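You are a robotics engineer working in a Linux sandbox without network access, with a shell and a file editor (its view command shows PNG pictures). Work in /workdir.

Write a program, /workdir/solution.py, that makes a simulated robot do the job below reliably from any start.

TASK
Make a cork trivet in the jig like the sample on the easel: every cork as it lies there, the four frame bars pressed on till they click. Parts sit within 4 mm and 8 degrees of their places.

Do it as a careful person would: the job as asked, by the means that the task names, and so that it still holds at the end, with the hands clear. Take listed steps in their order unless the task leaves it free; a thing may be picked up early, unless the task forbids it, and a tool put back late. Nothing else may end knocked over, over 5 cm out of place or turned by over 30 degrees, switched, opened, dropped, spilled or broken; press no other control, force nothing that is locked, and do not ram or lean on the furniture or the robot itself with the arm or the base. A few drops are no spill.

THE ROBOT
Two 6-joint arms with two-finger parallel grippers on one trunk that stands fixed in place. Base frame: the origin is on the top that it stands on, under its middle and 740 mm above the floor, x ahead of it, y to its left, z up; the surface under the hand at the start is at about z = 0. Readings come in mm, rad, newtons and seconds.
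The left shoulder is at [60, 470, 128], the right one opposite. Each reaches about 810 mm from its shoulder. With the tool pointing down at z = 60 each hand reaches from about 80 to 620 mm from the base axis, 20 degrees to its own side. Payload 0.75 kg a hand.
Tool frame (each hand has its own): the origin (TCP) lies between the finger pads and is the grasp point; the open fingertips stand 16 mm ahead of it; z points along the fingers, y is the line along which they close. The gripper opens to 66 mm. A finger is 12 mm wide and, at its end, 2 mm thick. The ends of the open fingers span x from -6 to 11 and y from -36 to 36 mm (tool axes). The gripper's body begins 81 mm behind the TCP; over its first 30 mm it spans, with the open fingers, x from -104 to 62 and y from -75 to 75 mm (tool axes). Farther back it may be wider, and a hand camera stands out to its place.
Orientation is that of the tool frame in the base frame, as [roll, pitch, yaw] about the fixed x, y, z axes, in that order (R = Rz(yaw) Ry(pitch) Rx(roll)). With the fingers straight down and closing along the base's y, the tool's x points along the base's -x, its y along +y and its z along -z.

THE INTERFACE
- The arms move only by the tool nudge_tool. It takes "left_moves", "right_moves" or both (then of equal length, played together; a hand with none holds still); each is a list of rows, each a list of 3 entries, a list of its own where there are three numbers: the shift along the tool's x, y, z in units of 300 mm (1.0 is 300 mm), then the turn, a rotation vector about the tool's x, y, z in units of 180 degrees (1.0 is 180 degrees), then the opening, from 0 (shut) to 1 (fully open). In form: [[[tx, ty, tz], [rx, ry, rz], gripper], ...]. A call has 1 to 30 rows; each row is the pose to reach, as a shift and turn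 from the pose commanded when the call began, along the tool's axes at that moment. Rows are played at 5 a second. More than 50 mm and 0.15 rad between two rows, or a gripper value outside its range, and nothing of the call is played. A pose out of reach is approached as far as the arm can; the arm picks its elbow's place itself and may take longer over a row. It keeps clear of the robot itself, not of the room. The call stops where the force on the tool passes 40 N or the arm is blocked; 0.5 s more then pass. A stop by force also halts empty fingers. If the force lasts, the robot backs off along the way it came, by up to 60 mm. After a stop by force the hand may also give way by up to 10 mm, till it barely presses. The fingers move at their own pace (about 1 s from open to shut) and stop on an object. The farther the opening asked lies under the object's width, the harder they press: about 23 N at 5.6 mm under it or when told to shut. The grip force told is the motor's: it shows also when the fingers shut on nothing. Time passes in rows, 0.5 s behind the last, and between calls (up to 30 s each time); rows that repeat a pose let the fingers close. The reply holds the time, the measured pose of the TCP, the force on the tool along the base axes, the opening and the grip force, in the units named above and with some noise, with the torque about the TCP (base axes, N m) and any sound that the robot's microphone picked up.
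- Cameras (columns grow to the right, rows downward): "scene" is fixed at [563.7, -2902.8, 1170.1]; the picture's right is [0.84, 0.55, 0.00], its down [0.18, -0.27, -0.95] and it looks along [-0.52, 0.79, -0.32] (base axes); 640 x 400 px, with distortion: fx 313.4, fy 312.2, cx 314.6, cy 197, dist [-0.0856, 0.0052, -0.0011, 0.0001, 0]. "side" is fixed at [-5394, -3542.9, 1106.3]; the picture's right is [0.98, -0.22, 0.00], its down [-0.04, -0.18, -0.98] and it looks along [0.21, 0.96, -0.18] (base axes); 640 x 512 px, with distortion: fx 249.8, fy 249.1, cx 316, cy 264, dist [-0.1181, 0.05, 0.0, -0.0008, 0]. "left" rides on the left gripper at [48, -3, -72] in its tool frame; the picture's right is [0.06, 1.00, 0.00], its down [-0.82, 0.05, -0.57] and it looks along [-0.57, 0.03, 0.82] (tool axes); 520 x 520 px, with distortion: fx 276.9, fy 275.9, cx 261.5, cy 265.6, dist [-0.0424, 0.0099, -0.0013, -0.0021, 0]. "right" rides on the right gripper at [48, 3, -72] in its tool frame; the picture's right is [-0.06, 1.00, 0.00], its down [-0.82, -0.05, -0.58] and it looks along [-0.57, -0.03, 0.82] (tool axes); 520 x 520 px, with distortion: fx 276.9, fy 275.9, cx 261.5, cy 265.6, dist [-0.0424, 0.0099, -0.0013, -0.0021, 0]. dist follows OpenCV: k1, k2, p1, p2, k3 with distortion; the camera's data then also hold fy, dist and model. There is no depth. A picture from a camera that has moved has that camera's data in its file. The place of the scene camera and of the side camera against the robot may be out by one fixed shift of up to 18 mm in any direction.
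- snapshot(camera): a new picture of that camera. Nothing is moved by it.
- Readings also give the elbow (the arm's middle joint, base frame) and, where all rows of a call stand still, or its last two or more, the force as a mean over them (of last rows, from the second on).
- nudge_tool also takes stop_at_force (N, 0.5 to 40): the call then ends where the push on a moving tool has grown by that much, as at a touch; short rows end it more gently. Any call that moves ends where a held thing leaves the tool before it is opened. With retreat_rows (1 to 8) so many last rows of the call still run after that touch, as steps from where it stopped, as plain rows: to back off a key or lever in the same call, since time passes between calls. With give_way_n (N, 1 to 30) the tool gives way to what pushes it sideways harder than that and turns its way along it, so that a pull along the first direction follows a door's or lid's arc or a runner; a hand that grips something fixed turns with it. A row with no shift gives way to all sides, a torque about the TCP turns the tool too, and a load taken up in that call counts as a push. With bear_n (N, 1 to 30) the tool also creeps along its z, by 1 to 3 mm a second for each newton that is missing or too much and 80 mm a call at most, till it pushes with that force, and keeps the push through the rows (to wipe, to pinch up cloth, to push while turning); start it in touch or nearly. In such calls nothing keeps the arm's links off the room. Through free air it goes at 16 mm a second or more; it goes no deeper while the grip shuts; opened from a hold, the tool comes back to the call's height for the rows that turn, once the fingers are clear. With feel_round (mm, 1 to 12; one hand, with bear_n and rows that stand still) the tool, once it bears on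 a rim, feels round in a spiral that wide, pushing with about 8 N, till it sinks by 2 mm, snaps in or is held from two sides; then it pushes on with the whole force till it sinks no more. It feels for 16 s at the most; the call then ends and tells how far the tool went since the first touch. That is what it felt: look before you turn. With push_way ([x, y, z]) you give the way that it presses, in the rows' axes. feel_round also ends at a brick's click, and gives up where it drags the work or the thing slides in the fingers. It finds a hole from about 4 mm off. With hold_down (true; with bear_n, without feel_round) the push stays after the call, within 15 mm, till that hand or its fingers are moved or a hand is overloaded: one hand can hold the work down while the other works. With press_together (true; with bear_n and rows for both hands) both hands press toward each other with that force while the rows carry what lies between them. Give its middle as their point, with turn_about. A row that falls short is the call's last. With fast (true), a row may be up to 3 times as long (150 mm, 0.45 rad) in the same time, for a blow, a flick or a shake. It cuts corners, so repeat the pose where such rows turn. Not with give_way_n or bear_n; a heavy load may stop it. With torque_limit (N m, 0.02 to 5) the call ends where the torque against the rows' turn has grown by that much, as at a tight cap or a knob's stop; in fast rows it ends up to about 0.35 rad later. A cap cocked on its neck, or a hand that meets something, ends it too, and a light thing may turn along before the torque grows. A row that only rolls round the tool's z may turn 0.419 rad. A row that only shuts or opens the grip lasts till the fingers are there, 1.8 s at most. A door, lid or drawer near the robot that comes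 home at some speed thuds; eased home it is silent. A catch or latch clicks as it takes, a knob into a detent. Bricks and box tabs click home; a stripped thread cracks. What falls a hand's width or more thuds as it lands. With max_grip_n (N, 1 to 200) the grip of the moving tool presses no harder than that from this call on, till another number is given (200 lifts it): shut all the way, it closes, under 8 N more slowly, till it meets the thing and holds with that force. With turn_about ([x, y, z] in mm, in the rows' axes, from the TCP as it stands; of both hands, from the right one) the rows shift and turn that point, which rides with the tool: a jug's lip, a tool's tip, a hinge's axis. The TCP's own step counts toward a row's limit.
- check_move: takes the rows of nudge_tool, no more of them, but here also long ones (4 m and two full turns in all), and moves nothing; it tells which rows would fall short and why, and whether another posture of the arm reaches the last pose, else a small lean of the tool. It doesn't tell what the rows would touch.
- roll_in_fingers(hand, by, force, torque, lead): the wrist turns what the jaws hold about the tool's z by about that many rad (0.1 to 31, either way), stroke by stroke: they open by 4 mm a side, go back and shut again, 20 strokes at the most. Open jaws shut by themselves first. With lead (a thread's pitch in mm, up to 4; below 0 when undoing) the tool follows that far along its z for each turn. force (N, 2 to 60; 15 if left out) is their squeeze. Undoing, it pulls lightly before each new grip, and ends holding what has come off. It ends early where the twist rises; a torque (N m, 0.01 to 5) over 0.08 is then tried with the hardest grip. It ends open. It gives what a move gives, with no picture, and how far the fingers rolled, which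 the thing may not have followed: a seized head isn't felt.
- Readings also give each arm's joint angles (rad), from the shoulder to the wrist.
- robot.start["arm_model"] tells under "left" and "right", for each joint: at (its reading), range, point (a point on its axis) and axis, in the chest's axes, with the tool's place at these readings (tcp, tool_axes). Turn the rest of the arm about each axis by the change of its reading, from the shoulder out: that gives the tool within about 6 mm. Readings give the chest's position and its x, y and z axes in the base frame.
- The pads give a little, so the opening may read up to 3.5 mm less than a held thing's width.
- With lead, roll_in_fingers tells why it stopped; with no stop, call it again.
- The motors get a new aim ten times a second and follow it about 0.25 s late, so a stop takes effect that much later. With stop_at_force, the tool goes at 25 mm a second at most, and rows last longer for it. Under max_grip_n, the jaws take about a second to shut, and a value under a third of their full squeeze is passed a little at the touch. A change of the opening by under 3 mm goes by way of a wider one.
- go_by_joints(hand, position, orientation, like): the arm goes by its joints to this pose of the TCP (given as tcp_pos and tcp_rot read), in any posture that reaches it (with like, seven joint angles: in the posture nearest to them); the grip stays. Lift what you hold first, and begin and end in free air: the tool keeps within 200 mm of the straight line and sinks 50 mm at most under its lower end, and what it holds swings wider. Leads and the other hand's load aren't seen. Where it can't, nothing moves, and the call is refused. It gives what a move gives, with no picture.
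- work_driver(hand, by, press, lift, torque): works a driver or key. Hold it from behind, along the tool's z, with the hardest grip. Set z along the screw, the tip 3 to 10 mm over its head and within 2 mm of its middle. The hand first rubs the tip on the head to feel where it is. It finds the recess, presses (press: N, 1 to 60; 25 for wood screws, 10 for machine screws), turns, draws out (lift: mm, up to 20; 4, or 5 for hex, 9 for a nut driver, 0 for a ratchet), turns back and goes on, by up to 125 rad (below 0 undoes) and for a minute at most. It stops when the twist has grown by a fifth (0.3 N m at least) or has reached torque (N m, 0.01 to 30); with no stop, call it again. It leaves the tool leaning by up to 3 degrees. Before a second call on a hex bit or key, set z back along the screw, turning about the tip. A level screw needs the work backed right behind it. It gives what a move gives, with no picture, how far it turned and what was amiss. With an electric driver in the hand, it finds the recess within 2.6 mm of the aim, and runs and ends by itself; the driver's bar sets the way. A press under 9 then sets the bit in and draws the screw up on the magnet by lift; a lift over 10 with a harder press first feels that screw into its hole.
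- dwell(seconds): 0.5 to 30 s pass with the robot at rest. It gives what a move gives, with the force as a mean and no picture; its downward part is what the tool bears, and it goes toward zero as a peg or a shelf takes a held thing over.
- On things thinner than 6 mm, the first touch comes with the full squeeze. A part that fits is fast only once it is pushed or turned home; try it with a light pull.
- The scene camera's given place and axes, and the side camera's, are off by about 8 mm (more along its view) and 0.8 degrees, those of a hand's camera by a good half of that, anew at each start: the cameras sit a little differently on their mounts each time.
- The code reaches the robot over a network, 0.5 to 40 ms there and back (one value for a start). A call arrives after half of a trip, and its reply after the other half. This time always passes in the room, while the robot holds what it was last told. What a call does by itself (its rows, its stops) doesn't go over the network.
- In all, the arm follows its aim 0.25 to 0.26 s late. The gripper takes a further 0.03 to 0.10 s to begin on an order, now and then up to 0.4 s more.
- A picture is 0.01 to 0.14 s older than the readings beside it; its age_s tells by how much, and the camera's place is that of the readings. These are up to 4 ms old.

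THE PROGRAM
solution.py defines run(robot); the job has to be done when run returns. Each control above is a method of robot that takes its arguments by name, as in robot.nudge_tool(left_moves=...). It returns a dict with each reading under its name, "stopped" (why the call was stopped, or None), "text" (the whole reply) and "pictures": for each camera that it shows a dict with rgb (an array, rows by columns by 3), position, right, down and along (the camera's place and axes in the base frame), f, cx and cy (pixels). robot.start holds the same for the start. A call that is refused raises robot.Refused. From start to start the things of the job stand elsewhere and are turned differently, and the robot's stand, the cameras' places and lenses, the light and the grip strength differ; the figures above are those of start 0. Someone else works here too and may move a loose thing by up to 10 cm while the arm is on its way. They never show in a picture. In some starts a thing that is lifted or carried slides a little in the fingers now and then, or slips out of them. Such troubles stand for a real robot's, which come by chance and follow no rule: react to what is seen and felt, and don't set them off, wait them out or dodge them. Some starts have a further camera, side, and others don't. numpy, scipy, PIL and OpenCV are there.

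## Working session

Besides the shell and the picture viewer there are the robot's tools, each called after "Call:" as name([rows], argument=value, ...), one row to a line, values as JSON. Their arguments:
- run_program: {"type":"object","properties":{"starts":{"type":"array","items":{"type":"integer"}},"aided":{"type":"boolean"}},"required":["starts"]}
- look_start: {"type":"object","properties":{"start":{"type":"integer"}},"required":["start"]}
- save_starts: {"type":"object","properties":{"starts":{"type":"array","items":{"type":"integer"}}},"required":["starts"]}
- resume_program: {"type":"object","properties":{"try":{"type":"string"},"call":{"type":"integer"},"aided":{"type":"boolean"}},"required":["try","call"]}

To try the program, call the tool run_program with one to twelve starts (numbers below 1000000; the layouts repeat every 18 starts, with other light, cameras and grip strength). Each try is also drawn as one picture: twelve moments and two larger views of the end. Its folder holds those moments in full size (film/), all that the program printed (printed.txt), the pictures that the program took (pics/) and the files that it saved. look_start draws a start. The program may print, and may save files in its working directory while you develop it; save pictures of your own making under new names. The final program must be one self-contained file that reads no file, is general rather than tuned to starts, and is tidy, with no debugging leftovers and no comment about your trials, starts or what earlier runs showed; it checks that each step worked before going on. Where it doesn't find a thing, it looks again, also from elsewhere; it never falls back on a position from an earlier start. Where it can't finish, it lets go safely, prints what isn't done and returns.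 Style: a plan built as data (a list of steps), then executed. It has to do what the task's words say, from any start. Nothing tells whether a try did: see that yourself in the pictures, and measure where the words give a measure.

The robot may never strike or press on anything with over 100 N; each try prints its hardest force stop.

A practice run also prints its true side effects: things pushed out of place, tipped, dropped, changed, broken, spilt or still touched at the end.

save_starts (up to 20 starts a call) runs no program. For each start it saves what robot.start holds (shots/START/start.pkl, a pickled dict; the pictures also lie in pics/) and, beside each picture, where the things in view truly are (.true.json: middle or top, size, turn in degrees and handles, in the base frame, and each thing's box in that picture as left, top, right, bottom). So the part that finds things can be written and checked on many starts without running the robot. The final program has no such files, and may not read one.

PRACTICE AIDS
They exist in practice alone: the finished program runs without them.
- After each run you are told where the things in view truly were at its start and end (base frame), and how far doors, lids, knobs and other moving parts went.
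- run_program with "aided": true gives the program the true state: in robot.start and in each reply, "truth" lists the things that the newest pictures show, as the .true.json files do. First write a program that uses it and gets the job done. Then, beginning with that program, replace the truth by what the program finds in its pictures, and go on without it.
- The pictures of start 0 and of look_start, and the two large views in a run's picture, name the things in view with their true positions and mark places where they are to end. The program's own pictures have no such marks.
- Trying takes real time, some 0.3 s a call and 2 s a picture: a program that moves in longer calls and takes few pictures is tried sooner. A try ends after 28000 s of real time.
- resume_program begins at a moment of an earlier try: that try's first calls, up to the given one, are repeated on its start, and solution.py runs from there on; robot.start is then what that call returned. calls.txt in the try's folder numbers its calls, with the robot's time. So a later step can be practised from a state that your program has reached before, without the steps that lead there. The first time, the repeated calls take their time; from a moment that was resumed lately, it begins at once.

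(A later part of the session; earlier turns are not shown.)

View /workdir/v/a.png

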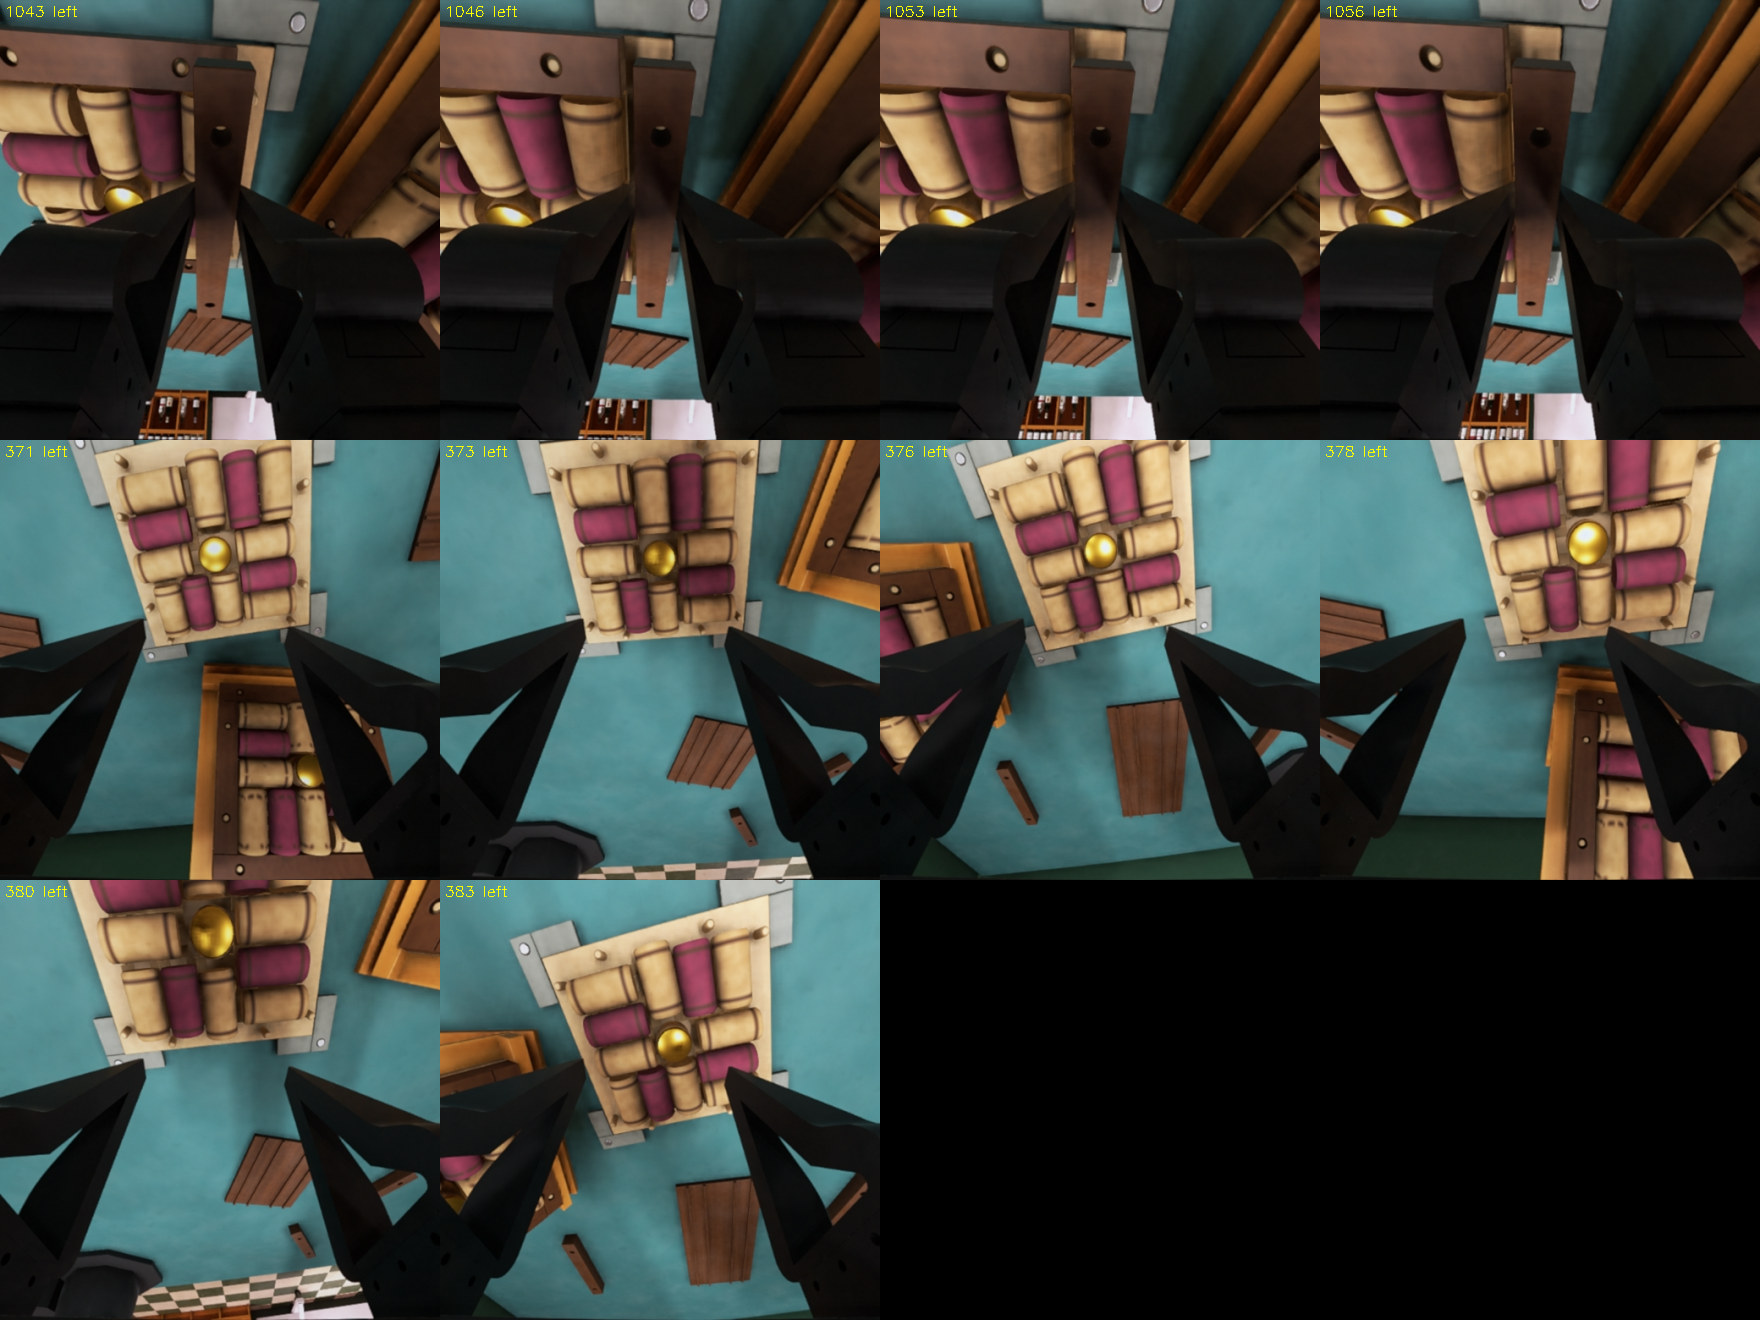

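```bash
cd /workdir; ls src; wc -l src/*; cat src/p9*
```

```text
dev.py
p1_geometry.py
p2_arm.py
p3_pictures.py
p4_board.py
p5_room.py
p6_search.py
p7_closeups.py
p7s_strays.py
p8_plans.py
p9_job.py
    28 src/dev.py
    80 src/p1_geometry.py
   226 src/p2_arm.py
   180 src/p3_pictures.py
   152 src/p4_board.py
   127 src/p5_room.py
   240 src/p6_search.py
   177 src/p7_closeups.py
   100 src/p7s_strays.py
   188 src/p8_plans.py
   654 src/p9_job.py
  2152 total
# ---------------------------------------------------------------------------- the job

MOST_TRIES, MOST_TROUBLES = 5, 12       # for one step, and for the whole job
LOWEST_FINGERTIP = 17.5                 # any lower, a finger can catch behind a groove's end wall
ON_PEGS = 12.5                          # a bar less high than this over its seat has the pegs in its holes
ON_ITS_SIDE = 15.7                      # a bar that feels narrower than this is held by its top and bottom


@dataclass(eq=False)
class Step:
    """One thing to do: a method of the job and, for most, a kind of part and its pose on the board."""
    action: str
    name: str
    kind: str = None
    place: np.ndarray = None
    after: "Step" = None                # a step without which this one makes no sense
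    done: bool = False
    tries: int = 0

    @property
    def due(self):
        return not self.done and self.tries < MOST_TRIES and (self.after is None or self.after.done)


def make_plan(colours, bars):
    """The corks, the inner ones last so that the fingers have room; then the frame, the short bars first."""
    quarters, sides = ("far left", "near left", "near right", "far right"), ("far", "left", "near", "right")
    plan = [Step("put", f"laying the {row} cork of the {quarters[k]} quarter", colours[3 * k + n], GROOVES[3 * k + n])
            for n, row in ((1, "middle"), (0, "outer"), (2, "inner")) for k in range(4)]
    plan += [Step("put", "standing the gold-capped cork", "gold", GOLD_PLACE), Step("inspect", "checking the corks")]
    order = sorted(range(4), key=lambda k: bars[k] == "long")
    setting = {k: Step("put", f"setting the {sides[k]} bar on its pegs", bars[k], BAR_PLACES[k]) for k in order}
    plan += setting.values()
    plan += [Step("press", f"pressing the {sides[k]} bar home", bars[k], BAR_PLACES[k], after=setting[k])
             for k in order[::-1]]
    return plan + [Step("inspect", "checking the trivet")]


def sits_well(kind, offset):
    """Whether a cork at this pose, taken from its place, can stay as it is."""
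    x, y, z = offset[:3, 3]
    if kind in CORKS:
        return abs(x) < 3 and -1.8 < y < 5.5 and abs(z) < 3 and abs(yaw_of(offset)) < 0.1
    return np.hypot(x, y) < 3.5 and abs(z) < 4


def circling(radius, top, bottom):
    """Offsets that sink from one height to another in six circles, which swell and die away, and sway meanwhile."""
    share = np.r_[np.linspace(0, 1, 52), 1]
    sizes, angles = radius * np.sin(np.pi * share ** 0.8), 12 * np.pi * share
    return [planar(size * np.cos(angle), size * np.sin(angle), size * np.sin(0.62 * angle) / 100, height)
            for size, angle, height in zip(sizes, angles, top + share * (bottom - top))]


class Job:
    """Carries out the plan, one step at a time, and keeps track of where the parts are."""

    def __init__(self, robot):
        self.arms = [Arm(robot, side) for side in ("left", "right")]
        self.calibration = Calibration(self.arms)
        self.room = Room(self.arms)
        self.loose = []                 # the parts last seen lying about
        self.planner = Planner(self.room, self.things)
        self.plan = [Step("get_ready", "finding the jig, the sample and the parts")]
        self.active = None              # the arm at work; the other one is parked
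        self.table = None               # the table's least and greatest x and y
        self.overview = None
        self.sweep = []                 # places that a search may still look at
        self.mishaps = []               # where the hand was when something went wrong
        self.fumbled = set()            # the kinds of part of which one may have fallen
        self.letdowns = []              # parts that a close look did not bear out, in this try of a step
        self.troubles = 0
        self.board_gone = False

    @property
    def board(self):
        return self.calibration.board

    @property
    def hidden(self):
        return apply(self.room.easel, EASEL_CORNERS)

    @property
    def clicks(self):
        return sum(arm.clicks for arm in self.arms)

    @property
    def seated(self):
        """The steps whose parts are on the board."""
        return [step for step in self.plan if step.action == "put" and step.done]

    @property
    def all_clicked(self):
        return 0 < len(self.bars()) <= self.clicks

    def bars(self, *more):
        """The bars on the board, and those of more steps, in the board's frame."""
        return [Part(step.kind, step.place) for step in self.seated + list(more) if step.kind in BARS]

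    def things(self):
        """All parts whose places are known."""
        return self.loose + [Part(step.kind, self.board @ step.place) for step in self.seated]

    def on_table(self, part):
        return np.all((self.table[0] < part.place[:2]) & (part.place[:2] < self.table[1]))

    def off_board(self, part):
        return np.abs(apply(inverse(self.board), part.place)[:2]).max() > BOARD_HALF + 5

    # ------------------------------------------------------------------------ moving and looking

    def park(self, arm):
        self.room.travel(arm, hand_pose((330, arm.outward * 400, 280)))

    def travel(self, arm, pose):
        """Takes one hand to a pose, with the other one out of its way."""
        if self.active not in (None, arm):
            self.park(self.active)
        self.active = arm
        self.room.travel(arm, pose)

    def pictures_from(self, arm, poses):
        """Pictures from those of these poses that the arm can get to."""
        for pose in poses:
            if pose is not None and self.room.room_at(arm, pose) > 0:
                with suppress(Trouble):
                    arm.grip = 1.0
                    self.travel(arm, pose)
                    yield Picture(arm)

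    def pictures_of(self, arm, point, distance, angles):
        """Pictures of a point with the hand at these yaws (towards its own side) and tilts."""
        return self.pictures_from(arm, (self.room.viewpoint(arm, point, distance, [arm.outward * yaw], tilt)
                                        for yaw, tilt in angles))

    def overhead_pictures(self, arm):
        return self.pictures_from(arm, [hand_pose((290, arm.outward * 240, 490), 0, tilt) @ shift(z=215)
                                        for tilt in (0.5, 0.05, -0.4)])

    def arms_for(self, point):
        """Both arms, the one that is handier for this point first."""
        return sorted(self.arms, key=lambda arm: norm(arm.shoulder[:2] - point[:2]) - 150 * (arm is self.active))

    def looks_at(self, point, distance, angles, count):
        """At most this many pictures of a point, by whichever arm can take them."""
        pictures = (picture for arm in self.arms_for(point)
                    for picture in self.pictures_of(arm, point, distance, angles))
        return itertools.islice(pictures, count)

    # ------------------------------------------------------------------------ getting ready

    def calibrate(self, arm):
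        """Looks at the fingers, and at the board from above and from three sides; returns the pictures."""
        pictures = []
        above = [hand_pose((x, arm.outward * y, 270)) for x, y in ((270, 70), (330, 20), (220, 20), (300, 160))]
        for picture in self.pictures_from(arm, above):
            pictures.append(picture)
            if self.calibration.see_fingers(picture) & self.calibration.see_board(picture):
                break
        if not self.calibration.sightings_by(arm):
            raise Trouble("the board is not to be seen")
        angles = ((-1.5, 0), (-0.7, -0.2), (0.9, 0.1), (0.3, -0.2), (-1.1, 0.2), (0, 0.2), (-2.0, 0))
        for picture in self.pictures_of(arm, self.board[:3, 3], 278, angles):
            pictures.append(picture)
            if self.calibration.see_board(picture) and self.calibration.sightings_by(arm) >= 4:
                return pictures
        raise Trouble("the board is seen from too few sides")

    def get_ready(self, step):
        """Calibrates both arms, maps the table, reads the sample and draws up the rest of the plan."""
        for arm in self.arms:
            with suppress(Trouble):
                arm.slide(raised(arm.pose, max(0, 280 - arm.pose[2, 3])), 30)
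            self.park(arm)
        pictures, close = [], []
        for arm in self.arms:
            pictures += self.overhead_pictures(arm)
            self.calibration.see_fingers(pictures[-2])
            pictures += self.calibrate(arm)
        self.room.easel = find_easel(pictures)
        edges, self.room.walls = find_table(pictures, self.board[:2, 3], self.hidden)
        far, left, right = edges[0][1], edges[1][1], -edges[2][1]
        self.table = (-70, right + 20), (far, left)
        self.sweep = 2 * [np.array([x, y, 0]) for y in np.linspace(right + 150, left - 130, 5)
                          for x in (far - 130, far / 2 - 40, 70)]
        for arm in self.arms[::-1]:
            for picture in self.pictures_of(arm, self.board[:3, 3], 105, ((-0.2, 0.1), (-1.5, 0.1))):
                self.calibration.see_board(picture)
                close.append(picture)
        self.room.easel = find_easel(pictures)
        self.take_stock(pictures)
        self.plan += make_plan(self.read_colours(pictures), read_pegs(close, self.board))
        LOG("plan", "".join(step.kind[0] for step in self.plan if step.kind), self.board[:2, 3], self.room.easel[:2, 3])  # dev

    def read_colours(self, pictures):
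        """The sample's colours; while any is in doubt, the hands look at it from before its face."""
        middle = sample_frame(self.room.easel)[:3, 3]
        angles = [(yaw + np.pi, tilt) for tilt in (0, 0.3) for yaw in (0.4, -0.4)] + [(0, -0.9), (0.4, -0.9)]
        more = self.looks_at(middle, 220, angles, 12)
        while None in (colours := read_sample(pictures, self.room.easel)):
            pictures = pictures + [next(more, None)]
            if pictures[-1] is None:
                raise Trouble("the sample cannot be made out")
        return colours

    # ------------------------------------------------------------------------ keeping track of the parts

    def note(self, view):
        """Notes the parts that a view shows off the board, in place of those noted there before."""
        parts = [part for part in find_parts(view, PATTERNS, 0.48) if self.on_table(part) and self.off_board(part)]
        for part in parts:
            letdowns = sum(other.kind == part.kind and norm((other.place - part.place)[:2]) < 10
                           for other in self.letdowns)
            part.score = min(part.score, LIKELY) if letdowns else part.score
            known = [other for other in self.loose if other.overlaps(part)]
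            rivals = [other for other in known if other.kind != part.kind or other.rough or part.score <= LIKELY]
            if letdowns < 2 and all(other.score < part.score for other in rivals):
                part.score = max(other.score for other in known + [part])
                self.loose[:] = [other for other in self.loose if other not in known] + [part]
        LOG("  noted", " ".join(f"{p.kind[0]}({p.place[0]:.0f},{p.place[1]:.0f}){100 * p.score:.0f}" for p in parts))  # dev

    def take_stock(self, pictures):
        self.overview = TopView(pictures, *self.table, 3, self.hidden)
        self.note(self.overview)

    def view_around(self, picture, point, reach):
        return TopView([picture], point[:2] - reach, point[:2] + reach, 2.0, self.hidden)

    def needed(self, kind):
        return sum(step.action == "put" and step.kind == kind and not step.done for step in self.plan)

    def likely(self, kind):
        """The parts of this kind that seem to lie about, the surest first."""
        parts = [part for part in self.loose if part.kind == kind and part.score > LIKELY]
        return sorted(parts, key=lambda part: -part.score)

    def missing(self, kind):
        return self.needed(kind) > len(self.likely(kind))

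    def surplus(self):
        """Bars seen over and above those needed of their kind: a fallen bar can look longer or shorter."""
        return [part for kind in BARS for part in self.likely(kind)[self.needed(kind):]]

    def note_strays(self, pictures, point, kinds):
        """Notes fallen parts round a point, of those kinds that are missing."""
        view = TopView(pictures, point[:2] - 160, point[:2] + 160, 2.0, self.hidden)
        for kind in filter(self.missing, kinds if len(pictures) > 1 else ()):
            known = [part for part in self.things() if part.score > LIKELY and part not in self.surplus()]
            NOTE("strays", kind=kind, q=[p.q for p in pictures], errors=[a.errors.copy() for a in self.arms], point=point, known=[(p.kind, p.pose) for p in known])  # dev
            stray = (find_stray_bar if kind in BARS else find_stray_cork)(view, kind, known)
            if stray is not None and self.on_table(stray):
                self.loose[:] = [part for part in self.loose if part in known or not part.overlaps(stray)] + [stray]
                LOG("  stray", kind, stray.place)  # dev

    def audit(self):
        """Looks over the board, and notes which parts sit in their places and which corks lie astray."""
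        middle = self.board[:3, 3]
        angles = ((-0.2, 0.1), (-1.7, 0.1), (1.3, 0.1), (-0.9, 0.1), (0.6, 0.1))
        pictures = list(self.looks_at(middle, 130, angles, 3))
        fits = [fit_board(picture, self.board, self.bars()) for picture in pictures]
        self.board_gone = len(fits) > 1 and all(fit.matched.sum() < 25 for fit in fits)
        if self.board_gone:
            raise Trouble("the board is no longer in the jig")
        steps = [step for step in self.plan if step.action == "put" and not (step.kind in BARS and self.all_clicked)]
        unseen = [step for step in steps if not self.check(step, pictures)]
        for step in steps:
            step.done |= step not in unseen
        self.loose[:] = [part for part in self.loose if part.rough or not part.astray]
        self.note_strays(pictures, middle, CORKS + ("gold",))
        doubtful = [step for step in unseen if step.done]
        if doubtful and not any(part.astray for part in self.loose):      # a stray part may hide others
            for step in doubtful:
                step.done = self.check(step, self.closer_looks(step))
            self.note_strays(pictures, middle, CORKS + ("gold",))
        LOG("  audit", len(self.seated), len(doubtful))  # dev

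    def look_at(self, point):
        """Looks at a place from up to four sides, for as long as a part is missing."""
< truncated lines 303-383 >
...1.5:
                return move
            LOG("  replan", turned, self.planner.effort_to_take(move.arm, part, move.taking))  # dev
        raise Trouble("no such part could be got at")

    def take(self, move):
        """Looks at the part once more from close by, grips it and lifts it."""
        arm, part = move.arm, move.part
        arm.grip = part.opening / FULL_OPENING
        arm.settle(raised(move.taking, 24), 1.5, 12)
        pose = measure_lying(Picture(arm), part)
        NOTE("near", kind=part.kind, guess=part.pose, errors=arm.errors.copy(), board=self.board)  # dev
        if pose is None or norm((pose - part.pose)[:2, 3]) > 6:
            raise Trouble("the part is not where it was")
        part.pose = pose
        if arm.settle(move.taking, 1.3, 5) > 4:
            raise Trouble("the fingers do not get down to the part")
        arm.set_opening(0)
        LOG("  gripped", arm.opening, (arm.pose - move.taking)[:3, 3])  # dev
        if not -4.5 < arm.opening - part.width < 1.5 + 6 * abs(move.taking[2, 1]):
            raise Trouble("the fingers have not closed on the part as they should")
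        self.loose.remove(part)
        arm.load = Part(part.kind, move.held)
        arm.slide(raised(move.taking, HOVER), 10)
        if part.kind in BARS:
            self.see_load(arm, Picture(arm))

    def retrieve(self, move):
        """Takes up a fallen bar, feels which way up it is, and lays it on the table: flat, if the hand can tip it."""
        arm, part = move.arm, move.part
        self.loose.remove(part)
        arm.set_opening(part.opening)
        arm.settle(raised(move.taking, 24), 1.5, 12)
        arm.slide(raised(move.taking, -1.5), 5, learn=False)
        arm.set_opening(0)
        LOG("  grabbed", arm.opening, (arm.pose - move.taking)[:3, 3])  # dev
        if not 13 < arm.opening < 19:
            raise Trouble("the fingers have not closed on the fallen bar")
        arm.load = Part(part.kind, shift(z=(arm.pose - move.taking)[2, 3]) @ move.held)
        arm.slide(raised(move.taking, HOVER), 10)
        on_side = arm.opening < ON_ITS_SIDE
        tipped = self.planner.tipping_spot(arm, self.free_spots(part.kind)) if on_side else None
        LOG("  tipping", on_side, tipped is not None and tipped[:3, 3])  # dev
        self.lay_down(arm, move.goal if tipped is None else tipped, on_side and tipped is None)

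    # ------------------------------------------------------------------------ putting

    def see_load(self, arm, picture):
        """Checks that the hand still has its part, and notes how that lies in the fingers now."""
        NOTE("held", kind=arm.load.kind, guess=arm.load.pose, errors=arm.errors.copy(), board=self.board)  # dev
        if arm.opening < arm.load.width - 6:
            raise Trouble("the part has slipped out of the fingers")
        pose = measure_held(picture, arm.load)
        if pose is not None:
            arm.load.pose = pose

    def aim(self, move, board=None):
        """The hand's pose with its part at the goal, and the board's pose, as the camera sees them now."""
        picture = Picture(move.arm)
        self.see_load(move.arm, picture)
        if board is None:
            board = measure_board(picture, self.board, self.bars())
        else:
            board = measure_board(picture, board, self.bars(), 0.3)
        return board @ inverse(self.board) @ move.goal @ inverse(move.arm.load.pose), board

    def let_go(self, arm):
        """Opens just enough to free the part, draws the fingers up past it and opens wide.

        Fingers that are hemmed in would take the board along, so they shut and try again a little higher.
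        """
        for _ in range(4):
            if arm.opens_to(arm.load.width + 5):
                break
            LOG("  hemmed in", arm.opening, arm.pose[:3, 3])  # dev
            arm.set_opening(0)
            arm.slide(raised(arm.pose, 5), 2, learn=False)
        else:
            raise Trouble("the fingers have no room to open")
        arm.load = None
        across = arm.pose[:3, 1]
        clear = shift(*22 * unit([0, 0, 1] - across[2] * across)) @ arm.pose
        arm.slide(clear, 5)
        arm.grip = 1.0
        arm.slide(raised(clear, HOVER - 22), 10)
        arm.set_opening(FULL_OPENING)

    def lay_down(self, arm, spot, on_side=False):
        """Lays the held part on the table."""
        self.travel(arm, raised(spot @ inverse(arm.load.pose), HOVER))
        self.see_load(arm, Picture(arm))
        kind, hand = arm.load.kind, spot @ inverse(arm.load.pose)
        arm.settle(raised(hand, 15), 2.5, 10)
        arm.slide(hand, 4)
        self.loose.append(Part(kind, planar(*spot[:2, 3], yaw_of(spot), HALF_SIZE[kind][2]), astray=on_side))
        self.let_go(arm)

    def seat_cork(self, move, place):
        """Lowers a cork into its groove, or the gold-capped one into its hollow."""
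        arm = move.arm
        self.travel(arm, raised(move.goal @ inverse(arm.load.pose), HOVER))
        hand, board = self.aim(move)
        arm.settle(raised(hand, 26), 1.5, 10)
        hand, board = self.aim(move, board)
        if arm.load.kind in CORKS:      # a little out from the groove's end wall
            hand = shift(*1.1 * (board @ place)[:3, 1]) @ hand
        arm.settle(raised(hand, 24), 0.7)
        drop = max(0.5 if arm.load.kind in CORKS else 3, LOWEST_FINGERTIP - fingertips(hand, arm.opening)[:, 2].min())
        arm.slide(raised(hand, drop), 4)
        LOG("  down", (arm.pose - hand)[:3, 3], drop, fingertips(arm.pose, arm.opening)[:, 2].min())  # dev
        if (arm.pose - hand)[2, 3] > drop + 6.5:
            raise Trouble("the cork does not go down into its place")

    def seat_bar(self, move, place):
        """Brings a bar in past the corks' ends and lowers it in small circles till the pegs find its holes."""
        arm, hand, out = move.arm, move.goal @ inverse(move.arm.load.pose), (self.board @ place)[:3, 1]

        def beside(outward, height):
            return shift(*outward * out) @ raised(hand, height)

        self.travel(arm, raised(hand, HOVER))
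        for _ in range(3):
            arm.slide(beside(-18, 42), 10)      # from here the bar does not hide the board's rim
            hand, board = self.aim(move)
            arm.slide(beside(6, 40), 10)
            arm.settle(beside(6, 21), 1.5, 8)
            hand, board = self.aim(move, board)
            arm.settle(beside(0.2, 20), 0.8, 2)
            for radius in (1.3, 2.0):
                hands = [board @ place @ offset @ inverse(arm.load.pose) for offset in circling(radius, 16, 9)]
                arm.follow([arm.joints_for(pose) for pose in hands], learn=False)
                self.see_load(arm, Picture(arm))
                height = apply(inverse(board) @ arm.pose @ arm.load.pose, holes(arm.load.kind))[:, 2].max() - BAR_TOP
                LOG("  bar at", radius, to_twist(inverse(board @ place) @ arm.pose @ arm.load.pose), height)  # dev
                if height < ON_PEGS:
                    return
            arm.slide(beside(0, 40), 6, learn=False)
        raise Trouble("the bar does not go onto its pegs")

    def check(self, step, pictures):
        """Whether the pictures show the step's cork sitting well, or both pegs in the holes of its bar."""
        pegs = np.zeros(2, bool)
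        for picture in pictures:
            place = measure_board(picture, self.board, self.bars(step)) @ step.place
            NOTE("seated", kind=step.kind, guess=place, errors=picture.arm.errors.copy(), board=self.board)  # dev
            if step.kind in BARS:
                pegs |= pegs_showing(picture, step.kind, place)
                if pegs.all():
                    return True
            elif (pose := measure_seated(picture, step.kind, place)) is not None:
                LOG("  sits", step.name, to_twist(inverse(place) @ pose))  # dev
                if sits_well(step.kind, inverse(place) @ pose):
                    return True
        return False

    def closer_looks(self, step):
        return self.looks_at((self.board @ step.place)[:3, 3], 80, [(yaw, 0.1) for yaw in (-0.2, -1.7, 1.3, -0.9)], 3)

    def seat(self, move, step):
        """Sets the held part in its place, lets go and looks whether it sits there."""
        (self.seat_bar if step.kind in BARS else self.seat_cork)(move, step.place)
        self.let_go(move.arm)
        if not self.check(step, itertools.chain([Picture(move.arm)], self.closer_looks(step))):
            raise Trouble("the part is not seen sitting in its place")

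    def put(self, step):
        """Fetches a part and seats it, by way of the table if no one grip will do."""
        for _ in range(6):
            move = self.approach(step.kind, self.board @ step.place)
            try:
                if move.part.rough:
                    self.retrieve(move)
                    if norm(move.part.place - self.board[:3, 3]) < 170:
                        self.inspect(step)
                    continue
                self.take(move)
                if move.final:
                    return self.seat(move, step)
                self.lay_down(move.arm, move.goal)
            except Trouble:
                self.planner.failures.append((move.arm, move.arm.pose))
                self.fumbled.add(step.kind)
                raise
        raise Trouble("the part cannot be brought within reach")

    def press(self, step):
        """Presses on a bar with shut fingers until it clicks: in its middle, or on later tries beside that."""
        if self.all_clicked:
            return
        along = (0, 0, -0.6, 0.6, 0)[step.tries - 1] * PEG_PLACE[step.kind]
        arm, top = self.planner.pressing(apply(self.board @ step.place, [along, 0, 8]), self.active)
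        arm.grip, clicks = 1.0, self.clicks
        self.travel(arm, raised(top, HOVER))
        top = measure_board(Picture(arm), self.board, self.bars()) @ inverse(self.board) @ top
        arm.set_opening(0)
        arm.settle(raised(top, 19), 1.5)
        arm.slide(raised(top, 5), 4, learn=False)
        LOG("  touch", (arm.pose - top)[:3, 3])  # dev
        if (arm.pose - top)[2, 3] > 10.5:
            raise Trouble("the bar stands too high to be on its pegs")
        for depth in (8, 16):
            path = arm.line(raised(top, -depth), 5)
            arm.follow(path + path[-1:], learn=False)
            LOG("  press", depth, (arm.pose - top)[:3, 3], arm.reading[arm.side + "_ft_force"], self.clicks)  # dev
            if self.clicks > clicks:
                break
        arm.slide(raised(top, HOVER), 8, learn=False)
        if self.clicks <= sum(other.action == "press" and other.done for other in self.plan):
            raise Trouble("the bar has not clicked")

    def inspect(self, step):
        """Checks all that is on the board; what does not sit well, or has not clicked, is to be done again."""
        finished = [other for other in self.plan if other.done]
        self.audit()
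        for other in finished:
            if other.action == "press" and not self.all_clicked:
                other.done = False
        faults = [other.name for other in finished if not other.done]
        if faults:
            raise Trouble("to be done again: " + ", ".join(faults))

    # ------------------------------------------------------------------------ running the plan

    def recover(self, step):
        """Gets the working hand clear, lays what it still holds on the table, and looks at what has happened."""
        arm = self.active
        point = arm.pose[:3, 3] * [1, 1, 0]
        self.mishaps.append(point)
        if arm.load is not None and arm.opening < arm.load.width - 6:
            arm.load = None
        if arm.load is None and arm.grip == 0 and arm.opening > 3:
            with suppress(Trouble):
                arm.opens_to(min(arm.opening + 6, FULL_OPENING))
        with suppress(Trouble):
            arm.slide(raised(arm.pose, max(0, 20 + HOVER - arm.pose[2, 3])), 8, learn=False)
        if arm.load is not None:
            self.lay_down(arm, self.planner.nearest_spot(arm, self.free_spots(arm.load.kind)))
        if step.kind is not None:
            if self.missing(step.kind):
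                self.look_at(point)
            if self.missing(step.kind) or norm(point - self.board[:3, 3]) < 200:
                self.audit()

    def next_step(self):
        """The first step that is due; None if there is none, or if going on would only do harm."""
        if self.board_gone or self.troubles >= MOST_TROUBLES:
            return None
        return next((step for step in self.plan if step.due), None)

    def execute(self):
        """Does step after step; after trouble it recovers before going on."""
        while step := self.next_step():
            step.tries += 1
            self.letdowns.clear()
            LOG("STEP", step.name, step.kind)  # dev
            NOTE("state", **self.dump())  # dev
            try:
                getattr(self, step.action)(step)
                step.done = True
            except Exception as trouble:
                self.troubles += 1
                print(f"Trouble with {step.name}: {trouble}.")
                LOG("TROUBLE", trouble if isinstance(trouble, Trouble) else __import__("traceback").format_exc()[-900:])  # dev
                for _ in range(3):
                    with suppress(Exception):
                        self.recover(step)
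                        break
                    LOG("TROUBLE in recovery")  # dev

    def dump(self):  # dev
        return dict(errors=[a.errors.copy() for a in self.arms], band=[a.band.copy() for a in self.arms], board=self.board,  # dev
                    easel=self.room.easel, walls=self.room.walls, table=self.table, active=self.active and self.active.side,  # dev
                    loose=[(p.kind, p.pose, p.score) for p in self.loose], plan=[{**vars(s), "after": None} for s in self.plan],  # dev
                    commands=[a.command for a in self.arms], colours=[a.table_colours[-8:] for a in self.arms], mishaps=list(self.mishaps),  # dev
                    clicks=self.clicks, grips=[a.grip for a in self.arms])  # dev

    def finish(self):
        """Leaves both hands empty and clear, and tells what is not done."""
        for arm in self.arms:
            with suppress(Trouble):
                if arm.load is not None:
                    arm.slide(raised(arm.pose, HALF_SIZE[arm.load.kind][2] + 5 - apply(arm.pose, arm.load.place)[2]), 5)
                    self.let_go(arm)
            with suppress(Trouble):
                arm.grip = 1.0
                self.park(arm)
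        if self.board_gone:
            print("The board is no longer in the jig, so nothing that was laid on it can be relied on.")
        undone = [step.name for step in self.plan if not step.done]
        print("Not done: " + "; ".join(undone) + "." if undone else "The trivet is finished.")


def run(robot):
    job = Job(robot)
    job.execute()
    job.finish()
```

```bash
cd /workdir; sed -n 300,386p src/p9_job.py
```

```text
    def candidate(self, kind, goal):
        """The nearest part of this kind that is known; where none is, it is searched for."""
        for _ in itertools.chain([None], self.search()):
            parts = [part for part in self.loose if part.kind == kind]
            if parts:
                return min(parts, key=lambda part: (not part.astray, part.score <= LIKELY,
                                                    norm(part.place - goal[:3, 3])))
        raise Trouble("no such part is to be found")

    def free_spots(self, kind):
        """Poses on the table with room for such a part and the fingers."""
        view, (x, y, z) = self.overview, HALF_SIZE[kind]
        free = view.map("table", (0,)) > 0.6
        for part in self.loose:
            free &= ~part.covers(view.places, 0)
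        room = cv2.distanceTransform(free.astype(np.uint8), cv2.DIST_L2, 3) * view.step
        outline = box_points(np.linspace(-x, x, 5), [-y, y], [0])
        places = box_points(range(60, 520, 24), range(-400, 401, 24), np.arange(6) * np.pi / 6)
        spots = [planar(*place, z) for place in places]
        gaps = view.at(room, np.array([apply(spot, outline) for spot in spots])).min(1)
        return [spot for spot, gap in zip(spots, gaps) if gap > 24]

    # ------------------------------------------------------------------------ taking

    def sight(self, picture, part):
        """The exact pose of a part that should lie about here, or None."""
        view = self.view_around(picture, part.place, max(HALF_SIZE[part.kind]) + 45)
        guesses = [part]
        for guess in find_parts(view, [part.kind], 0.4):
            if norm((guess.place - part.place)[:2]) < 20 and not part.astray:
                yaw = yaw_of(part.pose) + wrap(yaw_of(guess.pose) - yaw_of(part.pose), np.pi) * (part.kind != "gold")
                guesses.insert(-1, Part(part.kind, planar(*guess.place[:2], yaw, part.place[2])))
        poses = (measure_lying(picture, guess) for guess in guesses)
        return next((pose for pose in poses if pose is not None), None)

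    def approach(self, kind, goal):
        """Brings a hand over a part of this kind, following it if it was moved; returns the move for it."""
        for _ in range(8):
            part = self.candidate(kind, goal)
            move = self.planner.first_move(part, goal, self.free_spots)
            LOG("  move", *((move.arm.side, move.cost, move.final) if move else ["none"]), part.place, part.score)  # dev
            picture = move and next(self.pictures_from(move.arm, [raised(move.taking, HOVER)]), None)
            if picture is None:
                self.loose.remove(part)
                self.letdowns.append(part)
                continue
            if part.rough:
                return move
            NOTE("hover", kind=kind, guess=part.pose, errors=move.arm.errors.copy(), board=self.board)  # dev
            pose = self.sight(picture, part)
            if pose is None:
                self.loose.remove(part)
                self.letdowns.append(part)
                self.mishaps.append(part.place)
                self.planner.failures.append((move.arm, move.taking))
                self.note(self.view_around(picture, part.place, 170))
                continue
            turned = angle_between(pose, part.pose) > 0.2
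            part.pose, part.score = pose, 1.0
            if not turned and self.planner.effort_to_take(move.arm, part, move.taking) < move.cost + 1.5:
                return move
            LOG("  replan", turned, self.planner.effort_to_take(move.arm, part, move.taking))  # dev
        raise Trouble("no such part could be got at")

    def take(self, move):
        """Looks at the part once more from close by, grips it and lifts it."""
        arm, part = move.arm, move.part
        arm.grip = part.opening / FULL_OPENING
        arm.settle(raised(move.taking, 24), 1.5, 12)
        pose = measure_lying(Picture(arm), part)
        NOTE("near", kind=part.kind, guess=part.pose, errors=arm.errors.copy(), board=self.board)  # dev
        if pose is None or norm((pose - part.pose)[:2, 3]) > 6:
            raise Trouble("the part is not where it was")
        part.pose = pose
        if arm.settle(move.taking, 1.3, 5) > 4:
            raise Trouble("the fingers do not get down to the part")
        arm.set_opening(0)
        LOG("  gripped", arm.opening, (arm.pose - move.taking)[:3, 3])  # dev
        if not -4.5 < arm.opening - part.width < 1.5 + 6 * abs(move.taking[2, 1]):
            raise Trouble("the fingers have not closed on the part as they should")
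        self.loose.remove(part)
        arm.load = Part(part.kind, move.held)
        arm.slide(raised(move.taking, HOVER), 10)
        if part.kind in BARS:
            self.see_load(arm, Picture(arm))

    def retrieve(self, move):
```

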